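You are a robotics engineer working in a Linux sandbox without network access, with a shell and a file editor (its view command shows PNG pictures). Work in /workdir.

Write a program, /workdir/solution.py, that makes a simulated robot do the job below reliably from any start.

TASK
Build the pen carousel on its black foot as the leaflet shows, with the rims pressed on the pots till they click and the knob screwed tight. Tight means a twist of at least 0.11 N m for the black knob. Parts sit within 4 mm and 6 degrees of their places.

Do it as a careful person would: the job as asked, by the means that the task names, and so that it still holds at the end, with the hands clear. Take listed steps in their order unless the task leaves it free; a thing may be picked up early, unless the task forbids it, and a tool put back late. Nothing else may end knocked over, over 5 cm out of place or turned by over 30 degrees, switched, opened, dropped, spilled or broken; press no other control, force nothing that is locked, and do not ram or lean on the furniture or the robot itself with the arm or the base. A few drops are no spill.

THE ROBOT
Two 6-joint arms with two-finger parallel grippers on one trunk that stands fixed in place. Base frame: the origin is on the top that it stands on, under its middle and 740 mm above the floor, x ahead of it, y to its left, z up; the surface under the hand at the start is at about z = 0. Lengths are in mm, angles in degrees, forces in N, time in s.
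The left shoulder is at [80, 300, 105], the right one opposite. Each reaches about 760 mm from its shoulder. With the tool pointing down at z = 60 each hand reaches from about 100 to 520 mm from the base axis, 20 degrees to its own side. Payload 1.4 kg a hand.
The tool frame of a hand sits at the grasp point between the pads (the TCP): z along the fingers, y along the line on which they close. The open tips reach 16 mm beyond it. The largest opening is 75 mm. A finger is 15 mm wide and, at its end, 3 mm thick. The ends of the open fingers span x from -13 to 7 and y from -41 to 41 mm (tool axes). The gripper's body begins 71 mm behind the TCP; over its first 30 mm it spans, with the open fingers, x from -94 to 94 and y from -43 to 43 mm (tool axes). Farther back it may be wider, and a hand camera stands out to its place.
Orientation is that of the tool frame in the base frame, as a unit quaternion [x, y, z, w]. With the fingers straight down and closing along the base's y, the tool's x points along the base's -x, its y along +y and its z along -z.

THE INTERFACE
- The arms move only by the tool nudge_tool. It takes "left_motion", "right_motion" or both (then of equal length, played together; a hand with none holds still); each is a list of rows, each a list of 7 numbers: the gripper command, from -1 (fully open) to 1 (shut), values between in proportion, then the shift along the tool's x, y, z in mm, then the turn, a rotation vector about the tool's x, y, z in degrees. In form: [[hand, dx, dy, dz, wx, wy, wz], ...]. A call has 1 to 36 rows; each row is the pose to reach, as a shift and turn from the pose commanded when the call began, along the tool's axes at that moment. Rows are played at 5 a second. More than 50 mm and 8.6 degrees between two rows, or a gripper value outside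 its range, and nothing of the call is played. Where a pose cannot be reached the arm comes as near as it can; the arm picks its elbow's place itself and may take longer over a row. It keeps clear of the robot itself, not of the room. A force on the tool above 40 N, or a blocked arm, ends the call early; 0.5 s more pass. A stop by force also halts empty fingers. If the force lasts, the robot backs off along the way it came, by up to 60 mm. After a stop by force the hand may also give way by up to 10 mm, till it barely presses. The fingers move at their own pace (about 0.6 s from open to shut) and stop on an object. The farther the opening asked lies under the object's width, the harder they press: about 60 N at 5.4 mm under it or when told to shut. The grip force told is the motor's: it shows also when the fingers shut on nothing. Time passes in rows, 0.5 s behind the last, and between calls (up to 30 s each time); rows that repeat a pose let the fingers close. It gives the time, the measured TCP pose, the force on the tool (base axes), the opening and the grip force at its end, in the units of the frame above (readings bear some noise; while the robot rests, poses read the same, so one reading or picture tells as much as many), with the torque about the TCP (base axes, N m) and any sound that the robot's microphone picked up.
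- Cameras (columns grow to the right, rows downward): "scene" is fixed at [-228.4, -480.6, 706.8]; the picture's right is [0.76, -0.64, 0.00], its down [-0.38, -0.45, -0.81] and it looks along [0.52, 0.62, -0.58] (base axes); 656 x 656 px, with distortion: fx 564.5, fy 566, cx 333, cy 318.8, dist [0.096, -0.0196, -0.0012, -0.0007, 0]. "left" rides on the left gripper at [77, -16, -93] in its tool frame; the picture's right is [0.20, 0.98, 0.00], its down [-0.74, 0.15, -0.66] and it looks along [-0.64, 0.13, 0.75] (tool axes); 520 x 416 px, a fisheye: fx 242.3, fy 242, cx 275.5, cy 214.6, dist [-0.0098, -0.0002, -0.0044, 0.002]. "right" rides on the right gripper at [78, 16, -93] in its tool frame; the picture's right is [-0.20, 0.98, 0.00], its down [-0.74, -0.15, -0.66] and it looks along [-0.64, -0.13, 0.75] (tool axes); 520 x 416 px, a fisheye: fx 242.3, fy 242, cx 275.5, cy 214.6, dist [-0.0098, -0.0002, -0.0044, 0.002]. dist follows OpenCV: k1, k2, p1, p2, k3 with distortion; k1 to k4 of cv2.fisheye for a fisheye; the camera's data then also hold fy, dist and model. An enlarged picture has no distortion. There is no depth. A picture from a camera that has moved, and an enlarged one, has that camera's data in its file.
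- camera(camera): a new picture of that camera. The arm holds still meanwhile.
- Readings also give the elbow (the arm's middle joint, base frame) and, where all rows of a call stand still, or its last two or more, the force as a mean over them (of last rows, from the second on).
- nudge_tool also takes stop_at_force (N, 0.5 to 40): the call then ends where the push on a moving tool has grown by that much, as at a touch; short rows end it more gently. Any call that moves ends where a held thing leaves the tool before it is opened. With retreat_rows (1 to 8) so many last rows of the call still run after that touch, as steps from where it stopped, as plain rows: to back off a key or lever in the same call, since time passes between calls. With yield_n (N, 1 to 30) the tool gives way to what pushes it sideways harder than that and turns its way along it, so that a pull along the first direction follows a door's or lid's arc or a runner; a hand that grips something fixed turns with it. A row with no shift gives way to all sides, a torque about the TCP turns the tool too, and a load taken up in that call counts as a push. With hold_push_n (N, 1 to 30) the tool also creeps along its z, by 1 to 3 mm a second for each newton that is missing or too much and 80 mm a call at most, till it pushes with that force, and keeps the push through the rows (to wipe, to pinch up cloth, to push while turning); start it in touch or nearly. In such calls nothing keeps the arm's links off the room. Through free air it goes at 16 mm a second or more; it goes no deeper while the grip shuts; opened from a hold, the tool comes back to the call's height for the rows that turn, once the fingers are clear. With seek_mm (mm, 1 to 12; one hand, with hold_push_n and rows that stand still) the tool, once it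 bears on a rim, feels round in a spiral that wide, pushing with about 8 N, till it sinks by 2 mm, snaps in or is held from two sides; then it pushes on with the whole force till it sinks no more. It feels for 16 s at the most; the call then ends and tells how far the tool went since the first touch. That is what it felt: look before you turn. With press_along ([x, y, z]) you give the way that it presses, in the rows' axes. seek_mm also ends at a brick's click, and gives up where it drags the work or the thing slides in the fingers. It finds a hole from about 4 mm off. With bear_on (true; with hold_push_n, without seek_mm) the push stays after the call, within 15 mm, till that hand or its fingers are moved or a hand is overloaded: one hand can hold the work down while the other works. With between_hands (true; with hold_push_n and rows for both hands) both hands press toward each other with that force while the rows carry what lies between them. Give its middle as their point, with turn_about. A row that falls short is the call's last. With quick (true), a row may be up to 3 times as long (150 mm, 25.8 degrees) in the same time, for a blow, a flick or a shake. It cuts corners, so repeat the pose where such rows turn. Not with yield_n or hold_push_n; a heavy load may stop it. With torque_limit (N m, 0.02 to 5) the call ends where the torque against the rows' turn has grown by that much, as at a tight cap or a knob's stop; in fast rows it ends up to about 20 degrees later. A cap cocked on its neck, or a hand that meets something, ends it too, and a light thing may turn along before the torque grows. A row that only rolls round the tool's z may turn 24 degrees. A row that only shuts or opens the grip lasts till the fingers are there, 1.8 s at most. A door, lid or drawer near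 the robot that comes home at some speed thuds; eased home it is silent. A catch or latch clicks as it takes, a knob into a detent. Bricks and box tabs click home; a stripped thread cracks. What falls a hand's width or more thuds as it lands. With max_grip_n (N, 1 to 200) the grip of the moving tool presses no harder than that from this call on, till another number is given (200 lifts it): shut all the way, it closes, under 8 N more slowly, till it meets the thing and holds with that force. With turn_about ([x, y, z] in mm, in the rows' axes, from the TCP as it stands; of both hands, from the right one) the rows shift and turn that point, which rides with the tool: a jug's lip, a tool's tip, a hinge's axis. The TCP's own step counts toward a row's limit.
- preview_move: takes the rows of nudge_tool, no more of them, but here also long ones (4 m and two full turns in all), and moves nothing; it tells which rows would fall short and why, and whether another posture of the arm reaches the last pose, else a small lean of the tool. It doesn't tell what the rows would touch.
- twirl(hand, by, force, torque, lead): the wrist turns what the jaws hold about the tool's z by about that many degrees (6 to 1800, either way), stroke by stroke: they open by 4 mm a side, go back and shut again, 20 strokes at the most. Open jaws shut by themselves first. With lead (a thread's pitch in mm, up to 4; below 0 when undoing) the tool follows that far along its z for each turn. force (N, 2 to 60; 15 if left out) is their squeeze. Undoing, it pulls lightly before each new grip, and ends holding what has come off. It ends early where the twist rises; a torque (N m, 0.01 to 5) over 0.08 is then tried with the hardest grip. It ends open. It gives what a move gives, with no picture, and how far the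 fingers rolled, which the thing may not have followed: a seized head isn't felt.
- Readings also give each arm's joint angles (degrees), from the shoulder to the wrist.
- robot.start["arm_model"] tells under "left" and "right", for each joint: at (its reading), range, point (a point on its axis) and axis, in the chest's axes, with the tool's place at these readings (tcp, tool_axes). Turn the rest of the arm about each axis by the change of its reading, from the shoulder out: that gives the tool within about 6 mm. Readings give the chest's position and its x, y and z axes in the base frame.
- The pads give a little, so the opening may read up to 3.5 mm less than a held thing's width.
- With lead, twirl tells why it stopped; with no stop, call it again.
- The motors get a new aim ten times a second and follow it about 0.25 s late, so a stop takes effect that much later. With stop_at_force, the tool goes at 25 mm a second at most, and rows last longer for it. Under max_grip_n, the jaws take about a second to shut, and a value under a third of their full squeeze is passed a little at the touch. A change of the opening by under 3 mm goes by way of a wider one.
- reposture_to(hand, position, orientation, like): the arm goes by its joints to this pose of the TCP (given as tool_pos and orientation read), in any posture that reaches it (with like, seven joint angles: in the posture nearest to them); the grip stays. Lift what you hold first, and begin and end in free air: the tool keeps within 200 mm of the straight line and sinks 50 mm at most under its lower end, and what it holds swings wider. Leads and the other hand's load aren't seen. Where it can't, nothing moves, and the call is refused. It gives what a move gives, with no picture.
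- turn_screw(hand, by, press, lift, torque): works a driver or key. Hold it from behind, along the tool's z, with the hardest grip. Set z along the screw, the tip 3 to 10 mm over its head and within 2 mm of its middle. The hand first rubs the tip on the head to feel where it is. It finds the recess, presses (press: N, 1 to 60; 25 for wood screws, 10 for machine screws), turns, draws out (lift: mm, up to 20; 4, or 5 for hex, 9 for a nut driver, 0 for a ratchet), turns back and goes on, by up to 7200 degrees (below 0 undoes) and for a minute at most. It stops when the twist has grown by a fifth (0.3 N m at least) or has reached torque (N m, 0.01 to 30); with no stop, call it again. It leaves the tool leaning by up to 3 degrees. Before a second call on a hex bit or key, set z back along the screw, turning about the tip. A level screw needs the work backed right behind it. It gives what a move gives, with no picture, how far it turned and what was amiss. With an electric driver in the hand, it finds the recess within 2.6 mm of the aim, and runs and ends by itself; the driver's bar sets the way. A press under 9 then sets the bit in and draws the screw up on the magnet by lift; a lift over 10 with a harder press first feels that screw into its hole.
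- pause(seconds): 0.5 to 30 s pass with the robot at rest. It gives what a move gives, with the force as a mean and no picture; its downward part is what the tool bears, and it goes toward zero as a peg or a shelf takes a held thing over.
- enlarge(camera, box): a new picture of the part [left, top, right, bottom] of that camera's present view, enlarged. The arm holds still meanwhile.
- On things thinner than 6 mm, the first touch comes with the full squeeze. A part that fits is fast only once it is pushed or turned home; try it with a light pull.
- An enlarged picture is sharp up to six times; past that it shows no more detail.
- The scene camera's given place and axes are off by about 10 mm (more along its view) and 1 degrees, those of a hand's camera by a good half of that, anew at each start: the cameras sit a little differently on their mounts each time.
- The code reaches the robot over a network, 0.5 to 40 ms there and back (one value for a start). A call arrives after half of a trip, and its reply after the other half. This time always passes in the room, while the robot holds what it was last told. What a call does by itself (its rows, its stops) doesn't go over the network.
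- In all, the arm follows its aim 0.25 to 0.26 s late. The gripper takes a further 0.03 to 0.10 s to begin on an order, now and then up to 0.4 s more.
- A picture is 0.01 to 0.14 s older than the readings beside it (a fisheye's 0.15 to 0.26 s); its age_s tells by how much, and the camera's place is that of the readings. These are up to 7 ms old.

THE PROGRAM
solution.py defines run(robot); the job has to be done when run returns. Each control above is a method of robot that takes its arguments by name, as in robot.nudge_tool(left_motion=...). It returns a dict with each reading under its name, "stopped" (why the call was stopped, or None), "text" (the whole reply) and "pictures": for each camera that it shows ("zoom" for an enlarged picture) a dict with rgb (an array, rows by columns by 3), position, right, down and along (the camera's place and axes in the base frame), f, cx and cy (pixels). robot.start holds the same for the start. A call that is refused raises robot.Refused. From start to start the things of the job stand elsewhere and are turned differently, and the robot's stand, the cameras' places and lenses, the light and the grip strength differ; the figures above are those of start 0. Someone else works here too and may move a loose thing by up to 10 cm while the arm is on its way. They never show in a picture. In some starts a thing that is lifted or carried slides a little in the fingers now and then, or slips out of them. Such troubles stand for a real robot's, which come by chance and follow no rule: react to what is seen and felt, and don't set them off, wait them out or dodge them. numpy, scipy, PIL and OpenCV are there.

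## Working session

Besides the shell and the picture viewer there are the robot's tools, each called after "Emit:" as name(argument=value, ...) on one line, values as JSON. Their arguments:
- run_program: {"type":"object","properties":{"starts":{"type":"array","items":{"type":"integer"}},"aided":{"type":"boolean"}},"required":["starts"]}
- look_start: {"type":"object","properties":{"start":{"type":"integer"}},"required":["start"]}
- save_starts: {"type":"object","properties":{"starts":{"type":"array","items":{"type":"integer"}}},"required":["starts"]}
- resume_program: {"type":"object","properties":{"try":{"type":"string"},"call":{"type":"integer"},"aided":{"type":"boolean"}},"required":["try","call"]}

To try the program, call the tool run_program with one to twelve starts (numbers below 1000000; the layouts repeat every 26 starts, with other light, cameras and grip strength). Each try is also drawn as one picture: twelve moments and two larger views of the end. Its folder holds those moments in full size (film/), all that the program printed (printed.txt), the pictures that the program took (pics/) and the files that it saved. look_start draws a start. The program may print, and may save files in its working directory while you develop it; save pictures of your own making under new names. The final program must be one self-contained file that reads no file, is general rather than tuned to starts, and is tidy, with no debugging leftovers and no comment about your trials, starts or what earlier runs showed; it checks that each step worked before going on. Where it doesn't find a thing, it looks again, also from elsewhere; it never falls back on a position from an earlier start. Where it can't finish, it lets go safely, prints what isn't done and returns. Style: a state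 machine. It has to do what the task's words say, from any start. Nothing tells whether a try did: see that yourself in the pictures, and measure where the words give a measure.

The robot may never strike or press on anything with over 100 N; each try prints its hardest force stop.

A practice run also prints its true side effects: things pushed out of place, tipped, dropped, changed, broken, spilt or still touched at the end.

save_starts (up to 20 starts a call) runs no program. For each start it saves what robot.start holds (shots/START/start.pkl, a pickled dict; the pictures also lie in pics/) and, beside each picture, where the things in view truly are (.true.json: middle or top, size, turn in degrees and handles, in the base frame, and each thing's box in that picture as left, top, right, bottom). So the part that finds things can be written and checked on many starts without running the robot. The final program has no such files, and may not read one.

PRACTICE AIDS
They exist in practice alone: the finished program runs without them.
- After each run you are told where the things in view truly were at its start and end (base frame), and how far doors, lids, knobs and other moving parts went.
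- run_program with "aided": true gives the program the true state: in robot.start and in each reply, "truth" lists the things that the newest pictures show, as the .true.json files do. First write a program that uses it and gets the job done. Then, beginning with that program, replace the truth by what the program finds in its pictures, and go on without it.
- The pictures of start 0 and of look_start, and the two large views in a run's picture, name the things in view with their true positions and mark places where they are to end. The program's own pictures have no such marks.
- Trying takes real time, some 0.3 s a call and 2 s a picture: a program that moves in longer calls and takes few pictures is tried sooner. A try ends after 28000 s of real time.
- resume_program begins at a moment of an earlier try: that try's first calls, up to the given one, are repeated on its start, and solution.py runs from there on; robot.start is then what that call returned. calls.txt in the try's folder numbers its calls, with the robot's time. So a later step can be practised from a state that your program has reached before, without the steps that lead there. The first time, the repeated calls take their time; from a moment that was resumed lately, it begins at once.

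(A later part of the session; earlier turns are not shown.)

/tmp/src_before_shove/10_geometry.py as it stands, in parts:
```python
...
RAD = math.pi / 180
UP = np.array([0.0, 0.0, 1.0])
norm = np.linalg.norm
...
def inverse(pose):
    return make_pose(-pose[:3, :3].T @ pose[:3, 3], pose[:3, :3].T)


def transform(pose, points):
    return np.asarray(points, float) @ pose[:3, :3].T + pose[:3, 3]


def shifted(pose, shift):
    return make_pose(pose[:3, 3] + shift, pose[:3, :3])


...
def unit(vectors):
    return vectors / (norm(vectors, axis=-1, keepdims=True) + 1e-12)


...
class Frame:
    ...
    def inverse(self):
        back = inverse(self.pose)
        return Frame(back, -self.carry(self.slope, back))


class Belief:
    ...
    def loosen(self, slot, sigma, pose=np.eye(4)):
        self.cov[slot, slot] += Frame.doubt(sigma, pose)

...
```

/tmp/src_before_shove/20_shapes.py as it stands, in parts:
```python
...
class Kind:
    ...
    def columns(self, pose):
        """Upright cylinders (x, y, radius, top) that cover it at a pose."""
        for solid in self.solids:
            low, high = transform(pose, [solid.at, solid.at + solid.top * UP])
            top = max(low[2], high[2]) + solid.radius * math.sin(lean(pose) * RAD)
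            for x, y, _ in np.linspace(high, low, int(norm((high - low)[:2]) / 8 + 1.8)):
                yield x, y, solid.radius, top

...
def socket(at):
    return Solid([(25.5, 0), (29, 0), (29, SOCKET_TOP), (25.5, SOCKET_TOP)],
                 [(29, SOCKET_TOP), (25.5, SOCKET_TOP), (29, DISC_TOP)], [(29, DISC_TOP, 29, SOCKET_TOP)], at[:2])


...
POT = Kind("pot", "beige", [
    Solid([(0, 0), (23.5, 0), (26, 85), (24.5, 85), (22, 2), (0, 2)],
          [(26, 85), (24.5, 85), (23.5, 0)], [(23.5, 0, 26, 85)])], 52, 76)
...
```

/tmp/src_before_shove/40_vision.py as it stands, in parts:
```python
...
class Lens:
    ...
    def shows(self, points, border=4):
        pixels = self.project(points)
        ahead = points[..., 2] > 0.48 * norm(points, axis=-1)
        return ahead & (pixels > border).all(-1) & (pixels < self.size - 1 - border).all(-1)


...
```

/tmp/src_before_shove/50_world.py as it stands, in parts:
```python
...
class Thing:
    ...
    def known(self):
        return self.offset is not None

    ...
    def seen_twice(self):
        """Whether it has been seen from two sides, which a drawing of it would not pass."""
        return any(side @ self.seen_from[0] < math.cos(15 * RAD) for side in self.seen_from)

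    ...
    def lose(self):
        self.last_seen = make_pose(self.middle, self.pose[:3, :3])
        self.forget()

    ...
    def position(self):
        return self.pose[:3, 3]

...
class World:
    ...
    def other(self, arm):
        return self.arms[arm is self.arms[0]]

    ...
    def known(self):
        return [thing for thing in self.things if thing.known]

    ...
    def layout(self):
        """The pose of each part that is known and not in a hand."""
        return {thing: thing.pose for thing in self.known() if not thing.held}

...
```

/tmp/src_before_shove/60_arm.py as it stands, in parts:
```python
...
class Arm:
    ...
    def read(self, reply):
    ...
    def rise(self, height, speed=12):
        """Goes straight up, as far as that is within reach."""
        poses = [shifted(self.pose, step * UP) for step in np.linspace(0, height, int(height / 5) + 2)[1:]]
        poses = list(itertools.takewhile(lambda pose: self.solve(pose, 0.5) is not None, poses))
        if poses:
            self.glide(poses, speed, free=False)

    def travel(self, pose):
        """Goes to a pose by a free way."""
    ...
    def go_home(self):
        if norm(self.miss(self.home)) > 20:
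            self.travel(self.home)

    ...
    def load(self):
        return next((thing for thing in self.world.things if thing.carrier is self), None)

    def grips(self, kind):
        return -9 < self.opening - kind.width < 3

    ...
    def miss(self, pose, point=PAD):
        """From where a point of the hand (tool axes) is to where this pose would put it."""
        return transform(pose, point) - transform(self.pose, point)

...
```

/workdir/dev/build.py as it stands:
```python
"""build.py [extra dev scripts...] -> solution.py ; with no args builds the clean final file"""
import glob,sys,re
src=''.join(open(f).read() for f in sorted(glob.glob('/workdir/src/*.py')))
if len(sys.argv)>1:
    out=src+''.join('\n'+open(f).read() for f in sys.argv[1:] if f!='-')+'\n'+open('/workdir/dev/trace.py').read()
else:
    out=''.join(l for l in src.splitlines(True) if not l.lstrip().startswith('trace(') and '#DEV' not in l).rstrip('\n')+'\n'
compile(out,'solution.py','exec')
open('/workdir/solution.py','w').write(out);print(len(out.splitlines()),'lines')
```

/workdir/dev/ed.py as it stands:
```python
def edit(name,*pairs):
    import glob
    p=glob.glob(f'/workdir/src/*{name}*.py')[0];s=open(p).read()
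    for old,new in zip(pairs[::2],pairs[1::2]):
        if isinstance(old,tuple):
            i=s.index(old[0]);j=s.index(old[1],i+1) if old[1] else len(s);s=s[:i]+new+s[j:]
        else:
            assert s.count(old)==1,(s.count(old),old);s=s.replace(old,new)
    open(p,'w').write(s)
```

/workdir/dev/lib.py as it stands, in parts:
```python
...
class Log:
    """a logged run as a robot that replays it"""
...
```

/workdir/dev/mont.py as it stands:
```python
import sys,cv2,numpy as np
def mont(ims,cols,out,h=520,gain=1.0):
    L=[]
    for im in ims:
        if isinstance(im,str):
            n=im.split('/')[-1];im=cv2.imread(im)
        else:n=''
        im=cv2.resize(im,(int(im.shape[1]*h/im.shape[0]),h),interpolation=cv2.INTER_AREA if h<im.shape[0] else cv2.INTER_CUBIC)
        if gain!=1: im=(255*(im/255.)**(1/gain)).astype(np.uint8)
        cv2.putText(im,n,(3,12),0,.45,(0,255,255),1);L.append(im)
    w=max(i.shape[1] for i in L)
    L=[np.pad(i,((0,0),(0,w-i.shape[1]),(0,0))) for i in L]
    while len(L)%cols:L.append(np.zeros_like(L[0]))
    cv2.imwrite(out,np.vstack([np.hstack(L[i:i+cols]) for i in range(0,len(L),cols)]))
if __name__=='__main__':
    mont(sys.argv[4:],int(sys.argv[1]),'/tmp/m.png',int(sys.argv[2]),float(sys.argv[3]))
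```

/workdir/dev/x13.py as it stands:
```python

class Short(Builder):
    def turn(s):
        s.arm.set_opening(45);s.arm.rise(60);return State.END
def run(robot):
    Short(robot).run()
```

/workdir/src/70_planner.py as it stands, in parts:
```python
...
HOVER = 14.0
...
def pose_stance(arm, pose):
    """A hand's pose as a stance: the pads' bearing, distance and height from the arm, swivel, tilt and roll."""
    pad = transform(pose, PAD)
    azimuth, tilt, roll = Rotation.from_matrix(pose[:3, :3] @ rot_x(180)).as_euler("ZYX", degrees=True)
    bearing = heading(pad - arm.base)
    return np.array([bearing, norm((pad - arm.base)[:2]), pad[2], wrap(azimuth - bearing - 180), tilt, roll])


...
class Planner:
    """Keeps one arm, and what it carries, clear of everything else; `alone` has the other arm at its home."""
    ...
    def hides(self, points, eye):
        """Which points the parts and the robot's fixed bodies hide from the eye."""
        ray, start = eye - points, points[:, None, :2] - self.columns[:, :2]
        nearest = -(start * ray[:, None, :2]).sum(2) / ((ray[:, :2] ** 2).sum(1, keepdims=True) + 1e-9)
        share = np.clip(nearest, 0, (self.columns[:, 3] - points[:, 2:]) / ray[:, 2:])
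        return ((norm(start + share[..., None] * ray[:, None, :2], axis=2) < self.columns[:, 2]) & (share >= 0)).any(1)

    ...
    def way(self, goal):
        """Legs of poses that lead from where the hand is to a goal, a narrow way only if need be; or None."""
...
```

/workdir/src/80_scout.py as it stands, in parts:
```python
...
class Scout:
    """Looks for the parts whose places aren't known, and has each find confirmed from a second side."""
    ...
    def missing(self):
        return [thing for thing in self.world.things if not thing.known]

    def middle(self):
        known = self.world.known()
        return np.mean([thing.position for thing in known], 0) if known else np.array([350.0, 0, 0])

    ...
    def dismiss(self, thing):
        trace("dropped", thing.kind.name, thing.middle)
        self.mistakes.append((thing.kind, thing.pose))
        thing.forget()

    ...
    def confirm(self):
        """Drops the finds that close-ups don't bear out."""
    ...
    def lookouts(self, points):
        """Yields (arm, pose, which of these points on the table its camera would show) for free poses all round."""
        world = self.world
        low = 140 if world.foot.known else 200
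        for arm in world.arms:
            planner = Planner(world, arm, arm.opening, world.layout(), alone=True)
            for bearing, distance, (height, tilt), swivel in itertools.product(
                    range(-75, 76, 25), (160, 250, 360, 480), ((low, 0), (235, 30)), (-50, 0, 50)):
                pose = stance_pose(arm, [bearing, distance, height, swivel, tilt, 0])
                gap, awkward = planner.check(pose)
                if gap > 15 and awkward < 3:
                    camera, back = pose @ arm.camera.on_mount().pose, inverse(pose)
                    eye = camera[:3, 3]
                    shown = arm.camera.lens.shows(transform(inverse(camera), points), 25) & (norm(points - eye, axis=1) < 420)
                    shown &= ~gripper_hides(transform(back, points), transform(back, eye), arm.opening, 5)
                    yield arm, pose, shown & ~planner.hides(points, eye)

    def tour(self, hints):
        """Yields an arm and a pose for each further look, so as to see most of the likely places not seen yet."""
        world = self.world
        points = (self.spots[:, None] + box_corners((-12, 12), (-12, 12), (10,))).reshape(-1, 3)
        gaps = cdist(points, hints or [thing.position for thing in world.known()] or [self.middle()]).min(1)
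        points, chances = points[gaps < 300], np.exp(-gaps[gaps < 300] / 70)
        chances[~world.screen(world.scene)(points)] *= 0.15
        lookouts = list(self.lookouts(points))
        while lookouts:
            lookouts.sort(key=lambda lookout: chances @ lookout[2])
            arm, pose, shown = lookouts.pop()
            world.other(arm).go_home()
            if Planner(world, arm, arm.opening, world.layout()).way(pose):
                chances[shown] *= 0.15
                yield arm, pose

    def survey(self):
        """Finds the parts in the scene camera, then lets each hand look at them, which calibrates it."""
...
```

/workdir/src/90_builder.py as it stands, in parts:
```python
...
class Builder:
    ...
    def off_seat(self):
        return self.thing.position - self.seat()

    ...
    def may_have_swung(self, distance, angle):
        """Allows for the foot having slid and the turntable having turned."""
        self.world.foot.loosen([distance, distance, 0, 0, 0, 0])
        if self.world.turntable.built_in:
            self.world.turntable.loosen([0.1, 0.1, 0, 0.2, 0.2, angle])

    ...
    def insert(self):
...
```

```bash
cd /workdir; sed -n 712,830p runs/047_start133/trace.txt | cut -c1-130; python3 dev/ov.py 047_start133 3 420 268 270 271 282 284 285
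```

```text
      [255] right+ pot seen 0.50 sup 0.92 col 1.53 sur 1.2 tw [ 0.1 -0.   0.2 -0.2 -0.  -0. ] 
      [255] right+ rim seen 1.00 sup 0.72 col 1.51 sur 0.3 tw [ 0.1 -0.1 -0.   0.  -0.1  0. ] 
      [255] right+ rim seen 0.71 sup 0.66 col 1.60 sur 1.3 tw [0.3 0.  0.2 0.  0.1 0. ] 
      [255] right+ sleeve seen 1.00 sup 0.55 col 1.60 sur 0.3 tw [ 0.1 -0.1 -0.  -0.   0.  -0. ] 
     settle 0 [-1.22  0.62 -6.54] 0.3
     settle 1 [-0.39  0.66 -0.67] 0.3
     settle 2 [ 0.97  0.21 -0.56] 0.6
     settle 3 [-0.5  -0.56 -0.42] 0.6
  #259 t=399 settled [-0.31 -0.36 -0.41]
      [260] left+ rim seen 0.99 sup 0.79 col 1.60 sur 0.3 tw [-0.2  0.2  0.3 -0.1 -0.  -0. ] 
      [261] left turntable seen 0.34 sup 0.58 col 1.50 sur 2.1 tw [-0.3  0.1 -0.   0.3  0.1  0.1] 
      [261] left pot seen 0.69 sup 0.76 col 1.44 sur 0.8 tw [-0.2 -0.  -0.2  0.1 -0.1 -0. ] 
      [261] left pot seen 0.89 sup 0.80 col 1.33 sur 2.0 tw [ 0.3  0.   0.1  0.2  0.2 -0. ] 
      [261] left rim seen 0.43 sup 0.73 col 1.60 sur 0.2 tw [ 0.   0.   0.1 -0.  -0.1 -0. ] 
      [261] left knob seen 0.58 sup 0.77 col 1.08 sur 1.5 tw [ 0.3  0.2 -0.4 -0.   0.  -0. ] 
      [261] left sleeve seen 0.32 sup 0.63 col 1.60 sur 0.0 tw [-0.1 -0.1 -0.   0.  -0.  -0. ] 
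      [262] scene+ turntable seen 0.43 sup 0.65 col 1.60 sur 4.0 tw [ 0.2 -0.1  0.5  0.2 -0.2 -0. ] 
      [262] scene+ pot seen 0.44 sup 0.90 col 1.53 sur 0.6 tw [-0.2 -0.  -0.1 -0.1  0.1 -0. ] 
      [262] scene+ rim seen 0.41 sup 0.84 col 1.60 sur 0.7 tw [-0.  -0.2 -0.3  0.1  0.1 -0. ] 
      [263] right+ turntable seen 0.47 sup 0.66 col 1.60 sur 2.0 tw [ 0.2 -0.2  0.1  0.2 -0.1  0. ] 
      [263] right+ dish seen 1.00 sup 0.77 col 1.59 sur 0.5 tw [ 0.1 -0.1 -0.1  0.1 -0.1 -0. ] 
      [263] right+ pot seen 0.58 sup 0.87 col 1.60 sur 0.4 tw [ 0.1 -0.1  0.1 -0.   0.1  0. ] 
      [263] right+ pot seen 0.48 sup 0.90 col 1.51 sur 0.9 tw [ 0.   0.   0.2 -0.2 -0.  -0. ] 
      [263] right+ rim seen 1.00 sup 0.71 col 1.51 sur 0.2 tw [ 0.1 -0.1  0.   0.  -0.   0. ] 
      [263] right+ rim seen 0.70 sup 0.64 col 1.60 sur 0.9 tw [ 0.1  0.   0.2 -0.   0.1  0. ] 
      [263] right+ sleeve seen 1.00 sup 0.57 col 1.60 sur 0.2 tw [ 0.1 -0.1 -0.  -0.   0.  -0. ] 
#263 t=399 STATE INSERT
  #264 t=402 down 0 2.0 [-3.27  4.09 -3.62] [ 0.4 -0.2  1.5]
Setback: the rim meets something on its way down
#264 t=402 STATE RECOVER
#265 t=404 STATE CARRY
      [266] left+ rim seen 0.99 sup 0.79 col 1.60 sur 0.1 tw [-0.2  0.4  0.4 -0.  -0.1  0. ] 
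  #266 t=404 travel left [-32.39 252.22 144.47 -42.61  19.6   -0.24] [1]
#267 t=406 STATE LINE_UP
      [268] left+ rim seen 0.99 sup 0.71 col 1.60 sur 0.1 tw [ 0.1 -0.1 -0.2  0.   0.   0.4] 
      [269] left turntable seen 0.35 sup 0.60 col 1.59 sur 4.2 tw [ 0.2  0.1  0.2  0.4 -0.2  0.1] 
      [269] left pot seen 0.72 sup 0.71 col 1.23 sur 2.8 tw [ 0.5 -0.4  0.1  0.2 -0.1  0. ] 
      [269] left pot seen 0.89 sup 0.84 col 1.29 sur 4.4 tw [-0.1  0.7 -0.3  0.1  0.2  0.1] 
      [269] left rim seen 0.34 sup 0.70 col 1.44 sur 1.3 tw [-0.6 -0.3 -0.1  0.   0.  -0.1] 
      [269] left rim seen 0.42 sup 0.77 col 1.60 sur 1.4 tw [-0.3  0.4  0.  -0.  -0.   0. ] 
      [269] left knob seen 0.53 sup 0.77 col 1.01 sur 2.8 tw [ 0.4  0.4 -0.5 -0.   0.  -0. ] 
      [269] left sleeve seen 0.39 sup 0.70 col 1.60 sur 0.3 tw [-0.2 -0.1 -0.2  0.  -0.  -0. ] 
      [270] scene+ turntable seen 0.43 sup 0.56 col 1.60 sur 1.4 tw [ 0.2  0.   0.3  0.1 -0.  -0. ] 
      [270] scene+ pot seen 0.53 sup 0.95 col 1.52 sur 19.0 tw [ 0.8 -1.1 -0.2 -0.   0.   0. ] 
      [270] scene+ rim seen 0.41 sup 0.90 col 1.60 sur 0.3 tw [ 0.1 -0.2 -0.2  0.1  0.1 -0. ] 
      [271] right+ turntable seen 0.46 sup 0.60 col 1.60 sur 2.2 tw [ 0.1 -0.   0.2  0.3 -0.  -0. ] 
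      [271] right+ dish seen 1.00 sup 0.77 col 1.57 sur 1.4 tw [ 0.3 -0.2 -0.   0.1 -0.1 -0. ] 
      [271] right+ pot seen 0.69 sup 0.84 col 1.60 sur 18.7 tw [ 1.1 -0.6  0.2 -0.   0.2 -0. ] 
      [271] right+ pot seen 0.50 sup 0.90 col 1.51 sur 2.3 tw [ 0.1  0.   0.4 -0.2  0.  -0. ] 
      [271] right+ rim seen 1.00 sup 0.71 col 1.53 sur 0.7 tw [ 0.2 -0.2  0.1  0.  -0.1  0. ] 
      [271] right+ rim seen 0.72 sup 0.68 col 1.60 sur 2.4 tw [0.3 0.  0.3 0.1 0.2 0. ] 
      [271] right+ sleeve seen 1.00 sup 0.55 col 1.60 sur 0.6 tw [ 0.1 -0.2  0.   0.   0.   0. ] 
#271 t=406 STATE INSERT
  #272 t=410 down 0 2.0 [-4.31  2.03 -3.04] [-0.3  0.4  0.7]
Setback: the rim meets something on its way down
#272 t=410 STATE RECOVER
#273 t=412 STATE CARRY
      [274] left+ rim seen 0.99 sup 0.78 col 1.60 sur 0.2 tw [-0.1  0.1  0.4 -1.6 -0.8 -0. ] 
  #274 t=412 travel left [-32.41 252.74 144.37 -42.59  17.94  -0.35] [1]
#275 t=414 STATE LINE_UP
      [276] left+ rim seen 0.99 sup 0.80 col 1.60 sur 0.0 tw [-0.1  0.2  0.1  0.1  0.  -0.1] 
      [277] left turntable seen 0.36 sup 0.68 col 1.54 sur 6.5 tw [-0.8 -0.5  0.2  0.4  0.   0.1] 
      [277] left pot seen 0.73 sup 0.73 col 1.26 sur 8.8 tw [ 1.2 -0.4  0.1  0.  -0.1  0.1] 
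      [277] left pot seen 0.89 sup 0.84 col 1.27 sur 13.8 tw [-0.6  1.3 -0.6 -0.1  0.2  0.1] 
      [277] left rim seen 0.43 sup 0.76 col 1.59 sur 6.8 tw [-0.9  0.  -0.2  0.1  0.2  0.1] 
      [277] left knob seen 0.69 sup 0.80 col 1.02 sur 12.7 tw [ 0.1  1.4 -0.5 -0.   0.  -0.1] 
      [277] left sleeve seen 0.31 sup 0.25 col 1.60 sur 0.4 tw [-0.2 -0.3  0.1 -0.  -0.  -0. ] MISS
      [278] scene+ turntable seen 0.43 sup 0.57 col 1.52 sur 2.8 tw [ 0.2  0.4  0.   0.2 -0.   0. ] 
      [278] scene+ pot seen 0.51 sup 0.70 col 1.54 sur 30.3 tw [ 1.  -0.7  0.2  0.5  0.5  0. ] MISS
      [278] scene+ rim seen 0.38 sup 0.93 col 1.60 sur 3.8 tw [ 0.7 -0.2 -0.1 -0.   0.2 -0.3] 
      [279] right+ turntable seen 0.46 sup 0.58 col 1.60 sur 3.8 tw [ 0.3 -0.4  0.1  0.2 -0.   0. ] 
      [279] right+ dish seen 1.00 sup 0.65 col 1.59 sur 2.1 tw [ 0.3 -0.3 -0.   0.1 -0.1 -0. ] 
      [279] right+ pot seen 0.69 sup 0.38 col 1.60 sur 5.0 tw [ 0.3 -0.2  0.2  0.1  0.3  0. ] MISS
      [279] right+ pot seen 0.50 sup 0.88 col 1.54 sur 3.4 tw [-0.1  0.1  0.5 -0.2 -0.1 -0. ] 
      [279] right+ rim seen 1.00 sup 0.69 col 1.53 sur 1.9 tw [ 0.3 -0.3  0.1  0.1 -0.1  0. ] 
      [279] right+ rim seen 0.70 sup 0.64 col 1.60 sur 2.0 tw [ 0.3  0.   0.3  0.1  0.2 -0. ] 
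      [279] right+ sleeve seen 1.00 sup 0.61 col 1.60 sur 1.6 tw [ 0.2 -0.3  0.1  0.   0.1  0. ] 
     settle 0 [-0.71 -0.71 -6.76] 0.4
     settle 1 [-1.01  0.01  0.98] 0.3
     settle 2 [-0.37  0.08  1.16] 0.3
  #281 t=418 settled [-0.37  0.08  1.16]
      [282] left+ rim seen 0.99 sup 0.83 col 1.60 sur 0.3 tw [-0.2  0.2  0.  -0.1  0.  -0.1] 
      [283] left turntable seen 0.33 sup 0.65 col 1.49 sur 7.8 tw [-0.7 -0.5  0.2  0.4 -0.2  0. ] 
      [283] left pot seen 0.62 sup 0.82 col 1.32 sur 8.6 tw [ 1.1 -0.2  0.3  0.1 -0.1  0. ] 
      [283] left pot seen 0.89 sup 0.84 col 1.33 sur 7.2 tw [-0.3  0.8 -0.5 -0.1  0.1  0.1] 
      [283] left rim seen 0.42 sup 0.76 col 1.60 sur 4.1 tw [-0.7 -0.1 -0.1  0.   0.   0. ] 
      [283] left knob seen 0.64 sup 0.77 col 1.07 sur 10.5 tw [-0.1  1.3 -0.4 -0.   0.  -0.1] 
      [284] scene+ turntable seen 0.43 sup 0.57 col 1.52 sur 2.8 tw [ 0.1  0.4  0.   0.2 -0.   0. ] 
      [284] scene+ pot seen 0.34 sup 0.46 col 1.56 sur 0.4 tw [ 0.1 -0.1 -0.1 -0.  -0.1 -0. ] MISS
      [284] scene+ rim seen 0.38 sup 0.84 col 1.60 sur 1.2 tw [ 0.3  0.1  0.1  0.  -0.   0. ] 
      [285] right+ turntable seen 0.46 sup 0.63 col 1.60 sur 2.8 tw [ 0.3 -0.3  0.2  0.1  0.1  0. ] 
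      [285] right+ dish seen 1.00 sup 0.64 col 1.59 sur 1.9 tw [ 0.3 -0.3 -0.1  0.1 -0.1 -0. ] 
      [285] right+ pot seen 0.55 sup 0.54 col 1.58 sur 4.9 tw [ 0.2 -0.1  0.1  0.2  0.4  0. ] 
      [285] right+ pot seen 0.46 sup 0.85 col 1.54 sur 3.1 tw [-0.1  0.1  0.4 -0.2 -0.1 -0. ] 
      [285] right+ rim seen 1.00 sup 0.67 col 1.52 sur 1.9 tw [ 0.3 -0.3  0.1  0.1 -0.1  0. ] 
      [285] right+ rim seen 0.70 sup 0.63 col 1.60 sur 1.4 tw [ 0.2  0.   0.3  0.1  0.1 -0.1] 
      [285] right+ sleeve seen 1.00 sup 0.59 col 1.60 sur 1.5 tw [ 0.2 -0.3  0.1  0.   0.1  0. ] 
#285 t=418 STATE INSERT
  #286 t=421 down 0 2.0 [-2.    1.93 -4.46] [-0.8 -0.5  1.9]
  #287 t=423 down 1 2.0 [-2.06  1.4  -4.06] [ 0.3 -0.1  2.6]
  #289 t=430 down 2 2.0 [ 0.19  0.5  -0.49] [ 0.  -0.1 -0.4]
      [290] left+ rim seen 0.84 sup 0.80 col 1.60 sur 0.1 tw [-0.1  0.1 -0.1 -0.3 -0.2  0.4] 
      [291] left pot seen 0.48 sup 0.87 col 1.22 sur 1.6 tw [ 0.  -0.6  0.3 -0.  -0.2 -0. ] 
      [291] left pot seen 0.86 sup 0.74 col 1.40 sur 13.8 tw [-0.9  1.9 -0.3 -0.   0.2  0.2] 
      [291] left rim seen 0.40 sup 0.69 col 1.60 sur 25.8 tw [-1.2 -1.5 -0.4 -0.1  0.3  0.2] MISS
      [291] left knob seen 0.61 sup 0.82 col 1.13 sur 2.2 tw [ 0.4  0.5 -0.4  0.   0.  -0.1] 
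  #291 t=430 off [-0.02 -1.31 -0.05] 0.5188739194481261
#291 t=430 STATE PRESS
  #292 t=432 press 1.5 [ 0.85  0.88 -0.32] [ 0.5 -0.7  2.3]
   !! call 293 None ['heard: snap']
  #293 t=433 press 3 [0.65 1.25 0.57] [1.9 0.2 2.1]
#294 t=434 STATE RELEASE
#296 t=437 STATE CHECK
      [297] left turntable seen 0.39 sup 0.64 col 1.57 sur 4.1 tw [-0.9 -0.9 -0.   0.4 -0.2 -0.1] 
      [297] left pot seen 0.88 sup 0.85 col 1.24 sur 3.0 tw [ 0.   0.7 -0.3 -0.1  0.3  0. ] 
      [297] left rim seen 1.00 sup 0.86 col 1.39 sur 8.8 tw [-2.3 -1.6  0.1 -0.   0.1 -0.4] 
      [297] left rim seen 0.42 sup 0.73 col 1.59 sur 0.6 tw [ 0.   0.3  0.  -0.1 -0.  -0. ] 
      [297] left rim seen 0.85 sup 0.72 col 1.59 sur 0.7 tw [-0.4 -0.1 -0.4 -0.1 -0.4 -0. ] 
      [297] left knob seen 0.58 sup 0.77 col 0.91 sur 3.0 tw [ 0.8  0.4 -0.5  0.  -0.  -0.1] 
```

View /tmp/m.png

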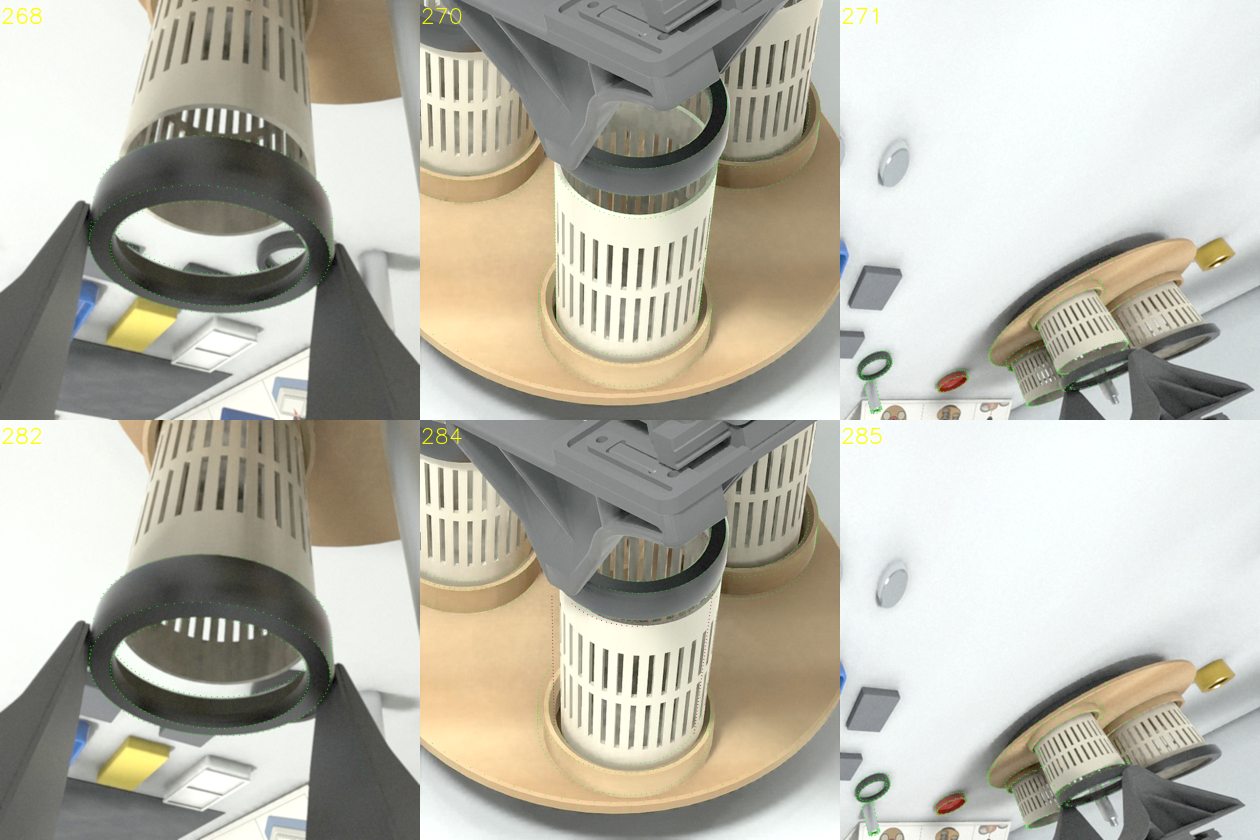

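```bash
cd /workdir; cp -r src /tmp/src_bak_047; cat > /tmp/e.py <<'E'
import sys; sys.path.insert(0,'/workdir/dev')
from ed import edit
edit('world',
'''                self.sides = np.sort([*self.sides, thing.position[1] - 95, thing.position[1] + 95])[[0, -1]]
''','''                self.note_room(thing, 95)
''',
'''    def draw_fence(self):''','''    def note_room(self, thing, room):
        """Notes that there is no wall within a distance to the left or right of a part."""
        self.sides = np.sort([*self.sides, thing.middle[1] - room, thing.middle[1] + room])[[0, -1]]

    def draw_fence(self):''')
edit('scout',
'''        self.spots = spots[cdist(spots, [arm.base for arm in world.arms]).min(1) < 740]
''','''        self.spots = spots[(cdist(spots, [arm.base for arm in world.arms]).min(1) < 740) & (norm(spots, axis=1) > 90)]
''',
'''            world.other(arm).go_home()
            if Planner(world, arm, arm.opening, world.layout()).way(pose):
                chances[shown] *= 0.15
                yield arm, pose
''','''            if self.visit(arm, pose):
                chances[shown] *= 0.15
                yield

    def verify(self):
        """Takes a hand's camera to each find that isn't confirmed yet. One that no close-up shows is dropped."""
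        for thing in self.world.known():
            def effort(lookout):
                arm, pose = lookout
                side = unit((pose @ arm.camera.mount)[:3, 3] - top)
                return norm(arm.miss(pose)) + 3000 * max(side @ thing.seen_from[0], math.cos(25 * RAD))

            if thing.known and not thing.confirmed:
                top = thing.middle * [1, 1, 0] + (max(column[3] for column in thing.kind.columns(thing.pose)) + 3) * UP
                lookouts = [(arm, pose) for arm, pose, shown in self.lookouts(top[None]) if shown[0]]
                if any(self.visit(*lookout) for lookout in sorted(lookouts, key=effort)[:5]):
                    self.confirm()
                if thing.known and not thing.seen_closely:
                    self.dismiss(thing)
''',
'''        """Yields an arm and a pose for each further look, so as to see most of the likely places not seen yet."""
''','''        """Goes from lookout to lookout, so as to see most of the likely places not seen yet. Yields at each."""
''',
'''    def look_round(self, arm):''','''    def visit(self, arm, pose):
        """Looks round from a pose if there is a free way to it. Tells whether there was."""
        world = self.world
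        world.other(arm).go_home()
        if not Planner(world, arm, arm.opening, world.layout()).way(pose):
            return False
        arm.travel(pose)
        self.look_round(arm)
        return True

    def look_round(self, arm):''',
'''        for arm, pose in itertools.islice(self.tour(hints), 10 * bool(self.missing())):
            arm.travel(pose)
            self.look_round(arm)
''','''        for _ in itertools.islice(self.tour(hints), 10 * bool(self.missing())):
''',
'''            self.look_round(arm)
        self.confirm()

''','''            self.look_round(arm)
        self.confirm()
        self.verify()

''',
'''                break
        self.sought = set(self.missing())
        if self.sought:
            self.mistakes = []
''','''                break
        self.sought = set(self.missing())
        if self.sought:
            self.mistakes = []
        self.verify()
''')
edit('builder',
'''        self.origin = thing.middle * [1, 1, 0]
''','''        world.note_room(thing, kind.radius + 12)
        self.origin = thing.middle * [1, 1, 0]
''',
'''                arm.rise(max(self.step.depth + HOVER - self.off_seat()[2], 5))
''','''                arm.rise(max(self.step.depth + HOVER - self.off_seat()[2], 5))
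                self.may_have_pushed()
''',
'''        if step.support:
            self.may_have_swung(0.4, 2)
''','''        self.may_have_pushed()
''',
'''    def check_foot(self, results''','''    def may_have_pushed(self):
        """Allows for the part having pushed its support a little, a pot within its socket."""
        support = self.step.support
        if support:
            self.may_have_swung(0.4, 2)
            support.loosen((support.kind is POT) * np.array([1.2, 1.2, 0, 0.3, 0.3, 0]))

    def set_down(self):
        """Lowers the part in the fingers straight onto whatever is under it."""
        thing = self.thing
        tops = [top for other, pose in self.world.layout().items() for *centre, radius, top in other.kind.columns(pose)
                if norm(thing.middle[:2] - centre) < radius + thing.kind.radius]
        self.arm.rise(min(max(tops, default=0) + 1 - transform(thing.pose, thing.kind.skin)[:, 2].min(), -1), 6)

    def check_foot(self, results''',
'''        if thing.held:
            thing.lose()
''','''        if thing.held:
            if arm.grips(thing.kind):
                self.set_down()
            thing.lose()
''')
edit('60_arm','''        """Goes straight up, as far as that is within reach."""
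        poses = [shifted(self.pose, step * UP) for step in np.linspace(0, height, int(height / 5) + 2)[1:]]''',
'''        """Goes straight up or down, as far as that is within reach."""
        poses = [shifted(self.pose, step * UP) for step in np.linspace(0, height, int(abs(height) / 5) + 2)[1:]]''')
E
python3 /tmp/e.py; cat src/20_shapes.py
```

```text
# ---------------------------------------------------------------------------------------------
# The shapes of the parts
# ---------------------------------------------------------------------------------------------

class Solid:
    """A solid of revolution about a vertical axis through `at`.

    profile: its section as (radius, height) corners; circles: the sharp edges (radius, height);
    walls: the faces that show as straight outlines (radius, height, radius, height).
    """

    CELLS = 4

    def __init__(self, profile, circles, walls=(), at=(0, 0), coloured=True):
        self.profile = np.array(profile, float)
        self.circles, self.walls, self.coloured = circles, walls, coloured
        self.at = np.array([*at, 0.0])
        self.radius, self.top = self.profile.max(0)
        middle = int(self.radius * self.CELLS) + 12
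        grid = np.zeros((int(self.top * self.CELLS) + 12, 2 * middle), np.uint8)
        for side in (1, -1):
            corners = self.profile * [side * self.CELLS, self.CELLS] + [middle, 4]
            cv2.fillPoly(grid, [np.round(corners * 16).astype(np.int32)], 1, shift=4)
        self.inside = cv2.erode(grid, np.ones((3, 3), np.uint8))[:, middle:] > 0

    def hides(self, points, eye):
        """Which of the points it hides from the eye."""
        start = points - self.at
        length = norm(eye - points, axis=1)
        ray = (eye - points) / length[:, None]
        a = (ray[:, :2] ** 2).sum(1) + 1e-9
        b = (start[:, :2] * ray[:, :2]).sum(1)
        root = np.sqrt(np.maximum(b * b - a * ((start[:, :2] ** 2).sum(1) - self.radius ** 2), 0))
        ends = (np.array([[0], [self.top]]) - start[:, 2]) / (ray[:, 2] + 1e-12)
        enter = np.maximum(np.maximum((-b - root) / a, ends.min(0)), 1.0)
        leave = np.minimum(np.minimum((-b + root) / a, ends.max(0)), length)
        hidden = leave > enter
        if hidden.any():
            steps = np.linspace(enter[hidden], leave[hidden], 48, axis=1)
            way = (start[hidden, None] + steps[..., None] * ray[hidden, None]) * self.CELLS
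            rows = np.round(way[..., 2] + 4).astype(int)
            columns = np.round(np.hypot(way[..., 0], way[..., 1])).astype(int)
            hidden[hidden] = self.inside[rows, columns].any(1)
        return hidden

    def curves(self, eye, spacing):
        """Points and tangents of each circle and of each wall's two outlines."""
        for radius, height in self.circles:
            count = int(np.clip(2 * math.pi * radius / spacing, 10, 100))
            angle = np.linspace(0, 2 * math.pi, count, endpoint=False)
            c, s, zero = np.cos(angle), np.sin(angle), np.zeros(count)
            yield self.at + np.stack([radius * c, radius * s, height + zero], 1), np.stack([-s, c, zero], 1)
        eye = eye - self.at
        distance = math.hypot(eye[0], eye[1]) + 1e-9
        for r0, z0, r1, z1 in self.walls:
            flare = (r1 - r0) / (z1 - z0)
            cosine = (r0 + flare * (eye[2] - z0)) / distance
            count = int(np.clip((z1 - z0) * distance / norm(eye - z1 * UP) / spacing, 1, 50))
            rise = (z1 - z0) * (np.arange(count if abs(cosine) < 1 else 0) + 0.5)[:, None] / count
            points, tangents = [], []
            for side in (1, -1):
                out = rot_z(heading(eye) + side * math.acos(min(1, max(-1, cosine))) / RAD)[:, 0]
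                points.append(self.at + r0 * out + z0 * UP + rise * (UP + flare * out))
                tangents.append(np.ones_like(rise) * (UP + flare * out))
            yield np.vstack(points), np.vstack(tangents)

    def skin(self, spacing):
        """Points spread evenly over its surface, each followed by its normal."""
        rows = []
        for a, b in zip(self.profile, np.roll(self.profile, -1, 0)):
            index = np.arange(round(math.pi * (a[0] + b[0]) * norm(b - a) / spacing ** 2))[:, None]
            corner, along = a + (0.15 + 0.7 * (index + 0.5) / max(len(index), 1)) * (b - a), unit(b - a)
            out = np.hstack([np.cos(2.4 * index), np.sin(2.4 * index), 0 * index])
            rows.append(np.hstack([self.at + corner[:, :1] * out + corner[:, 1:] * UP, along[1] * out - along[0] * UP]))
        return np.vstack(rows)


@dataclass
class Outline:
    """Points on a thing's visible edges, in its own axes, with the curve that each belongs to."""

    points: np.ndarray
    tangents: np.ndarray
    outward: np.ndarray
    curve: np.ndarray

    def only(self, chosen):
        return Outline(self.points[chosen], self.tangents[chosen], self.outward[chosen], self.curve[chosen])


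class Kind:
    """A kind of part. It is gripped `grip_height` over its bottom, where it is `width` wide."""

    def __init__(self, name, colour, solids, width=0.0, grip_height=0.0, squeeze=15):
        self.name, self.colour, self.solids = name, colour, solids
        self.width, self.grip_height, self.squeeze = width, grip_height, squeeze
        self.radius, self.opening = solids[0].radius, width + 16
        self.height = max(solid.top for solid in solids)
        self.middle, self.flat = solids[0].top / 2 * UP, self.height < self.radius
        spacing = math.sqrt(self.radius * (self.radius + solids[0].top)) / 5
        self.skin, self.normals = np.hsplit(np.vstack([solid.skin(spacing) for solid in solids if solid.coloured]), 2)

    def hides(self, points, eye):
        return np.any([solid.hides(points, eye) for solid in self.solids], 0)

    def columns(self, pose):
        """Upright cylinders (x, y, radius, top) that cover it at a pose."""
        for solid in self.solids:
            low, high = transform(pose, [solid.at, solid.at + solid.top * UP])
            top = max(low[2], high[2]) + solid.radius * math.sin(lean(pose) * RAD)
            for x, y, _ in np.linspace(high, low, int(norm((high - low)[:2]) / 8 + 1.8)):
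                yield x, y, solid.radius, top

    def attitudes(self, last_seen):
        """Rotations from which to search for it. One that was lost may be upside down or, unless it is flat, lie."""
        if self is TURNTABLE:
            return [np.eye(3), rot_z(60)]
        if last_seen is None or self is FOOT:
            return [np.eye(3)]
        lying = [rot_z(yaw) @ rot_y(90) for yaw in range(0, 180 if self in TUBES else 360, 45)]
        return [np.eye(3)] + [rot_x(180)] * (self not in TUBES) + lying * int(not self.flat or lies(last_seen))

    def at_rest(self, place, rotation):
        """Its pose on the table at a place, after it has settled from a rotation."""
        axis = rotation[:, 2]
        if abs(axis[2]) < (0.3 if self.flat else 0.7):
            rotation, height = rot_z(heading(axis)) @ rot_y(90), self.radius
        else:
            rotation, height = rot_z(heading(rotation[:, 0])), self.middle[2]
            rotation = rotation @ rot_x(180 * (axis[2] < 0 and self not in TUBES))
        return make_pose([*place[:2], height] - rotation @ self.middle, rotation)

    def doubt(self, pose, sigma):
        """The covariance of its twist, from sigmas in the table's axes; spin about its own axis doesn't count."""
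        counts = np.r_[np.ones(5), self is TURNTABLE]
        return Frame.doubt(sigma, shifted(pose, -transform(pose, self.middle))) * np.outer(counts, counts)

    def facing(self, eye):
        """The points of its surface that face the eye squarely enough to show their colour."""
        points = self.skin[(unit(eye - self.skin) * self.normals).sum(1) > 0.5]
        return points[~self.hides(points, eye)]

    def outline(self, eye, spacing):
        curves = [(points, tangents, unit((points - solid.at) * [1, 1, 0]))
                  for solid in self.solids for points, tangents in solid.curves(eye, spacing)]
        number = np.repeat(np.arange(len(curves)), [len(curve[0]) for curve in curves])
        outline = Outline(*(np.vstack(column) for column in zip(*curves)), number)
        return outline.only(~self.hides(outline.points, eye))


BORE = 5.35
POST_TOP = 168.0
FOOT_TOP = 16.0
DISC_TOP = 6.0
SOCKET_TOP = 18.0
DISH_FLOOR = 4.0
KNOB_SEAT = 159.5
RIM_DEPTH = 8.0
SOCKETS = [rot_z(angle) @ [55.0, 0, 0] for angle in (90, 210, 330)]


def tube(radius, height, base=0.0):
    return Solid([(BORE, 0), (radius, 0), (radius, height), (BORE + 1.2, height), (BORE, height - 1.2)],
                 [(radius - 0.1, height - 0.2), (radius - 0.1, base + 0.2), (BORE, height - 1.2)],
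                 [(radius, base, radius, height)])


def socket(at):
    return Solid([(25.5, 0), (29, 0), (29, SOCKET_TOP), (25.5, SOCKET_TOP)],
                 [(29, SOCKET_TOP), (25.5, SOCKET_TOP), (29, DISC_TOP)], [(29, DISC_TOP, 29, SOCKET_TOP)], at[:2])


FOOT = Kind("foot", "black", [
    Solid([(0, 0), (60, 0), (60, 14), (58, 15.4), (0, 15.4)], [(60, 0), (59.2, 15.5)], [(60, 0, 60, 13)]),
    Solid([(0, 0), (5, 0), (5, 157), (3, 159), (3, POST_TOP), (0, POST_TOP)], [],
          [(5, 30, 5, 157), (3, 159, 3, 167)], coloured=False)])
POST_BLUR = Kind("post and its surroundings", "silver", [Solid([(0, 70), (7, 70), (7, 170), (0, 170)], [])])
RING = Kind("blue ring", "blue", [tube(17, 12)], 34, 12)
TURNTABLE = Kind("turntable", "wood", [
    Solid([(0, 0), (87, 0), (87, DISC_TOP), (0, DISC_TOP)], [(87, 0), (87, DISC_TOP)]),
    tube(12, 38, DISC_TOP), *map(socket, SOCKETS)], 24, 28, squeeze=40)
POT = Kind("pot", "beige", [
    Solid([(0, 0), (23.5, 0), (26, 85), (24.5, 85), (22, 2), (0, 2)],
          [(26, 85), (24.5, 85), (23.5, 0)], [(23.5, 0, 26, 85)])], 52, 76)
RIM = Kind("rim", "black", [
    Solid([(26, 0), (29.2, 0), (28, 12), (23.2, 12), (23.2, RIM_DEPTH), (26, RIM_DEPTH)],
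          [(28, 11.9), (23.2, 12), (29, 0), (26.1, 0)], [(29.2, 0, 28, 12)])], 58, 12)
SLEEVE = Kind("sleeve", "silver", [tube(10.5, 62)], 21, 56)
DISH = Kind("dish", "red", [
    Solid([(BORE, 0), (23, 0), (26, 3), (26, 15), (23.5, 15), (23.5, DISH_FLOOR), (BORE, DISH_FLOOR)],
          [(26, 15), (23.5, 15), (26, 3), (23, 0), (BORE, 0)], [(26, 3, 26, 15)])], 52, 13)
COLLAR = Kind("collar", "brass", [tube(9.5, 26)], 19, 21)
KNOB = Kind("knob", "black", [
    Solid([(0, 0), (9, 0), (9, 6), (14.4, 8.6), (15, 22), (13, 26), (0, 26)],
          [(13.1, 25.8), (14.4, 8.6), (9, 0), (3.5, 0)],
          [(9, 0, 9, 6), (14.6, 8.6, 15, 22), (15, 22, 13, 26)])], 30, 17)
TUBES = (RING, SLEEVE, COLLAR)
```

```bash
cd /workdir; cat > /tmp/e.py <<'E'
import sys; sys.path.insert(0,'/workdir/dev')
from ed import edit
edit('scout',('''    def verify(self):''','''    def survey(self):'''),'''    def look_at(self, thing):
        """Takes a hand's camera to a part, on another side than the one it was found from."""
        top = thing.middle * [1, 1, 0] + (next(thing.kind.columns(thing.pose))[3] + 3) * UP

        def effort(lookout):
            arm, pose = lookout
            side = unit((pose @ arm.camera.mount)[:3, 3] - top)
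            return norm(arm.miss(pose)) + 3000 * max(side @ thing.seen_from[0], math.cos(25 * RAD))

        lookouts = [(arm, pose) for arm, pose, shown in self.lookouts(top[None], thing) if shown[0]]
        for arm, pose in sorted(lookouts, key=effort)[:5]:
            if self.visit(arm, pose):
                return

    def verify(self):
        """Looks again at each find that isn't confirmed yet. One that no close-up shows is dropped."""
        for thing in self.world.known():
            if thing.known and not thing.confirmed:
                self.look_at(thing)
                self.confirm()
            if thing.known and not thing.seen_closely:
                self.dismiss(thing)

''',
'''    def lookouts(self, points):
        """Yields (arm, pose, which of these points on the table its camera would show) for free poses all round."""''',
'''    def lookouts(self, points, thing=None):
        """Yields (arm, pose, which of these points on the table or a part its camera shows) for free poses."""''',
'''            planner = Planner(world, arm, arm.opening, world.layout(), alone=True)
            for bearing''','''            planner, sight = (Planner(world, arm, arm.opening, world.layout(), but, alone=True) for but in ((), [thing]))
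            for bearing''',
'''shown & ~planner.hides(points, eye)''','''shown & ~sight.hides(points, eye)''')
E
python3 /tmp/e.py; python3 dev/build.py dev/x13.py; cat > /tmp/a.py <<'E'
exec(open('/workdir/dev/lib.py').read())
L=Log('047_start134');w=L.world(45);D=pickle.load(open('runs/047_start134/ck45.pkl','rb'))
for t,wi in zip(w.things,D['extra']['wit']):t.seen_closely,t.seen_from=wi
S=Scout(w)
S.visit=lambda arm,pose:print('  visit',arm.name,pose_stance(arm,pose),(pose@arm.camera.mount)[:3,3]) or False
for t in w.known():
    if not t.confirmed or t is w.foot:
        t0=time.time();print(t.kind.name,t.position);S.look_at(t);print(time.time()-t0)
E
python3 /tmp/a.py
```

```text
2791 lines
foot [521.37 308.4    0.02]
  visit left [ 25. 250. 140. -50.   0.  -0.] [209.3  424.04 243.65]
  visit left [ 25. 250. 140.   0.   0.  -0.] [222.82 358.28 243.65]
  visit left [  0. 360. 235.   0.  30.  -0.] [300.79 284.01 285.86]
  visit left [  0. 250. 140.   0.   0.  -0.] [232.19 284.01 243.65]
  visit left [  0. 250. 140.  50.   0.   0.] [272.24 230.12 243.65]
0.09395074844360352
turntable [647.66 483.44   0.  ]
0.09108877182006836
sleeve [613.51 351.92   0.01]
  visit left [  0. 360. 235.   0.  30.  -0.] [300.79 284.01 285.86]
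0.09218263626098633
collar [393.45 360.27  -0.  ]
  visit left [  0. 250. 140.  50.   0.   0.] [272.24 230.12 243.65]
  visit left [ 25. 250. 140. -50.   0.  -0.] [209.3  424.04 243.65]
  visit left [  0. 250. 140. -50.   0.  -0.] [247.74 349.32 243.65]
  visit left [-25. 250. 140. -50.   0.  -0.] [250.99 265.36 243.65]
  visit left [  0. 250. 235.   0.  30.  -0.] [190.79 284.01 285.86]
0.09715151786804199
knob [31.19 32.95  0.  ]
0.09064793586730957
```

```bash
cd /workdir; cat > /tmp/e.py <<'E'
import sys; sys.path.insert(0,'/workdir/dev')
from ed import edit
edit('scout','''    def lookouts(self, points, thing=None):
        """Yields (arm, pose, which of these points on the table or a part its camera shows) for free poses."""''',
'''    def lookouts(self, points, within, thing=None):
        """Yields (arm, pose, which points on the table or a part its camera shows within a range) for free poses."""''',
'''                    shown = arm.camera.lens.shows(transform(inverse(camera), points), 25) & (norm(points - eye, axis=1) < 420)
''','''                    shown = arm.camera.lens.shows(transform(inverse(camera), points), 25)
''',
'''shown & ~sight.hides(points, eye)''','''shown & (norm(points - eye, axis=1) < within) & ~sight.hides(points, eye)''',
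'list(self.lookouts(points))','list(self.lookouts(points, 420))',
'self.lookouts(top[None], thing)','self.lookouts(top[None], 600, thing)',
'''            side = unit((pose @ arm.camera.mount)[:3, 3] - top)
            return norm(arm.miss(pose)) + 3000 * max(side @ thing.seen_from[0], math.cos(25 * RAD))
''','''            ray = (pose @ arm.camera.mount)[:3, 3] - top
            return norm(arm.miss(pose)) / 2 + norm(ray) + 3000 * max(unit(ray) @ thing.seen_from[0], 0.9)
''')
E
python3 /tmp/e.py; python3 dev/build.py dev/x13.py; python3 /tmp/a.py
```

```text
2791 lines
foot [521.37 308.4    0.02]
  visit left [ 25. 250. 140. -50.   0.  -0.] [209.3  424.04 243.65]
  visit left [ 25. 250. 140.   0.   0.  -0.] [222.82 358.28 243.65]
  visit left [  0. 360. 235.   0.  30.  -0.] [300.79 284.01 285.86]
  visit left [ 25. 250. 235.   0.  30.  -0.] [185.3  340.78 285.86]
  visit left [  0. 250. 140.  50.   0.   0.] [272.24 230.12 243.65]
0.10118389129638672
turntable [647.66 483.44   0.  ]
  visit left [  0. 360. 235.   0.  30.  -0.] [300.79 284.01 285.86]
  visit left [  0. 250. 140. -50.   0.  -0.] [247.74 349.32 243.65]
  visit left [-25. 250. 140.   0.   0.  -0.] [209.3  212.73 243.65]
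  visit left [  0. 250. 235.   0.  30.  -0.] [190.79 284.01 285.86]
  visit left [  0. 160. 140. -50.   0.  -0.] [157.74 349.32 243.65]
0.09807181358337402
sleeve [613.51 351.92   0.01]
  visit left [  0. 360. 235.   0.  30.  -0.] [300.79 284.01 285.86]
  visit left [  0. 250. 235.   0.  30.  -0.] [190.79 284.01 285.86]
  visit left [ 25. 250. 235.   0.  30.  -0.] [185.3  340.78 285.86]
  visit left [-25. 250. 235.   0.  30.   0.] [171.78 230.23 285.86]
  visit left [  0. 160. 235.   0.  30.  -0.] [100.79 284.01 285.86]
0.0983119010925293
collar [393.45 360.27  -0.  ]
  visit left [  0. 250. 140.  50.   0.   0.] [272.24 230.12 243.65]
  visit left [ 25. 250. 140. -50.   0.  -0.] [209.3  424.04 243.65]
  visit left [  0. 250. 140. -50.   0.  -0.] [247.74 349.32 243.65]
  visit left [-25. 250. 140. -50.   0.  -0.] [250.99 265.36 243.65]
  visit left [  0. 250. 140.   0.   0.  -0.] [232.19 284.01 243.65]
0.09862685203552246
knob [31.19 32.95  0.  ]
0.09504175186157227
```

```bash
cd /workdir; sed -i 's/math.cos(15 \* RAD) for side in self.seen_from/math.cos(10 * RAD) for side in self.seen_from/' src/50_world.py; python3 dev/build.py dev/x13.py
```

```text
2791 lines
```

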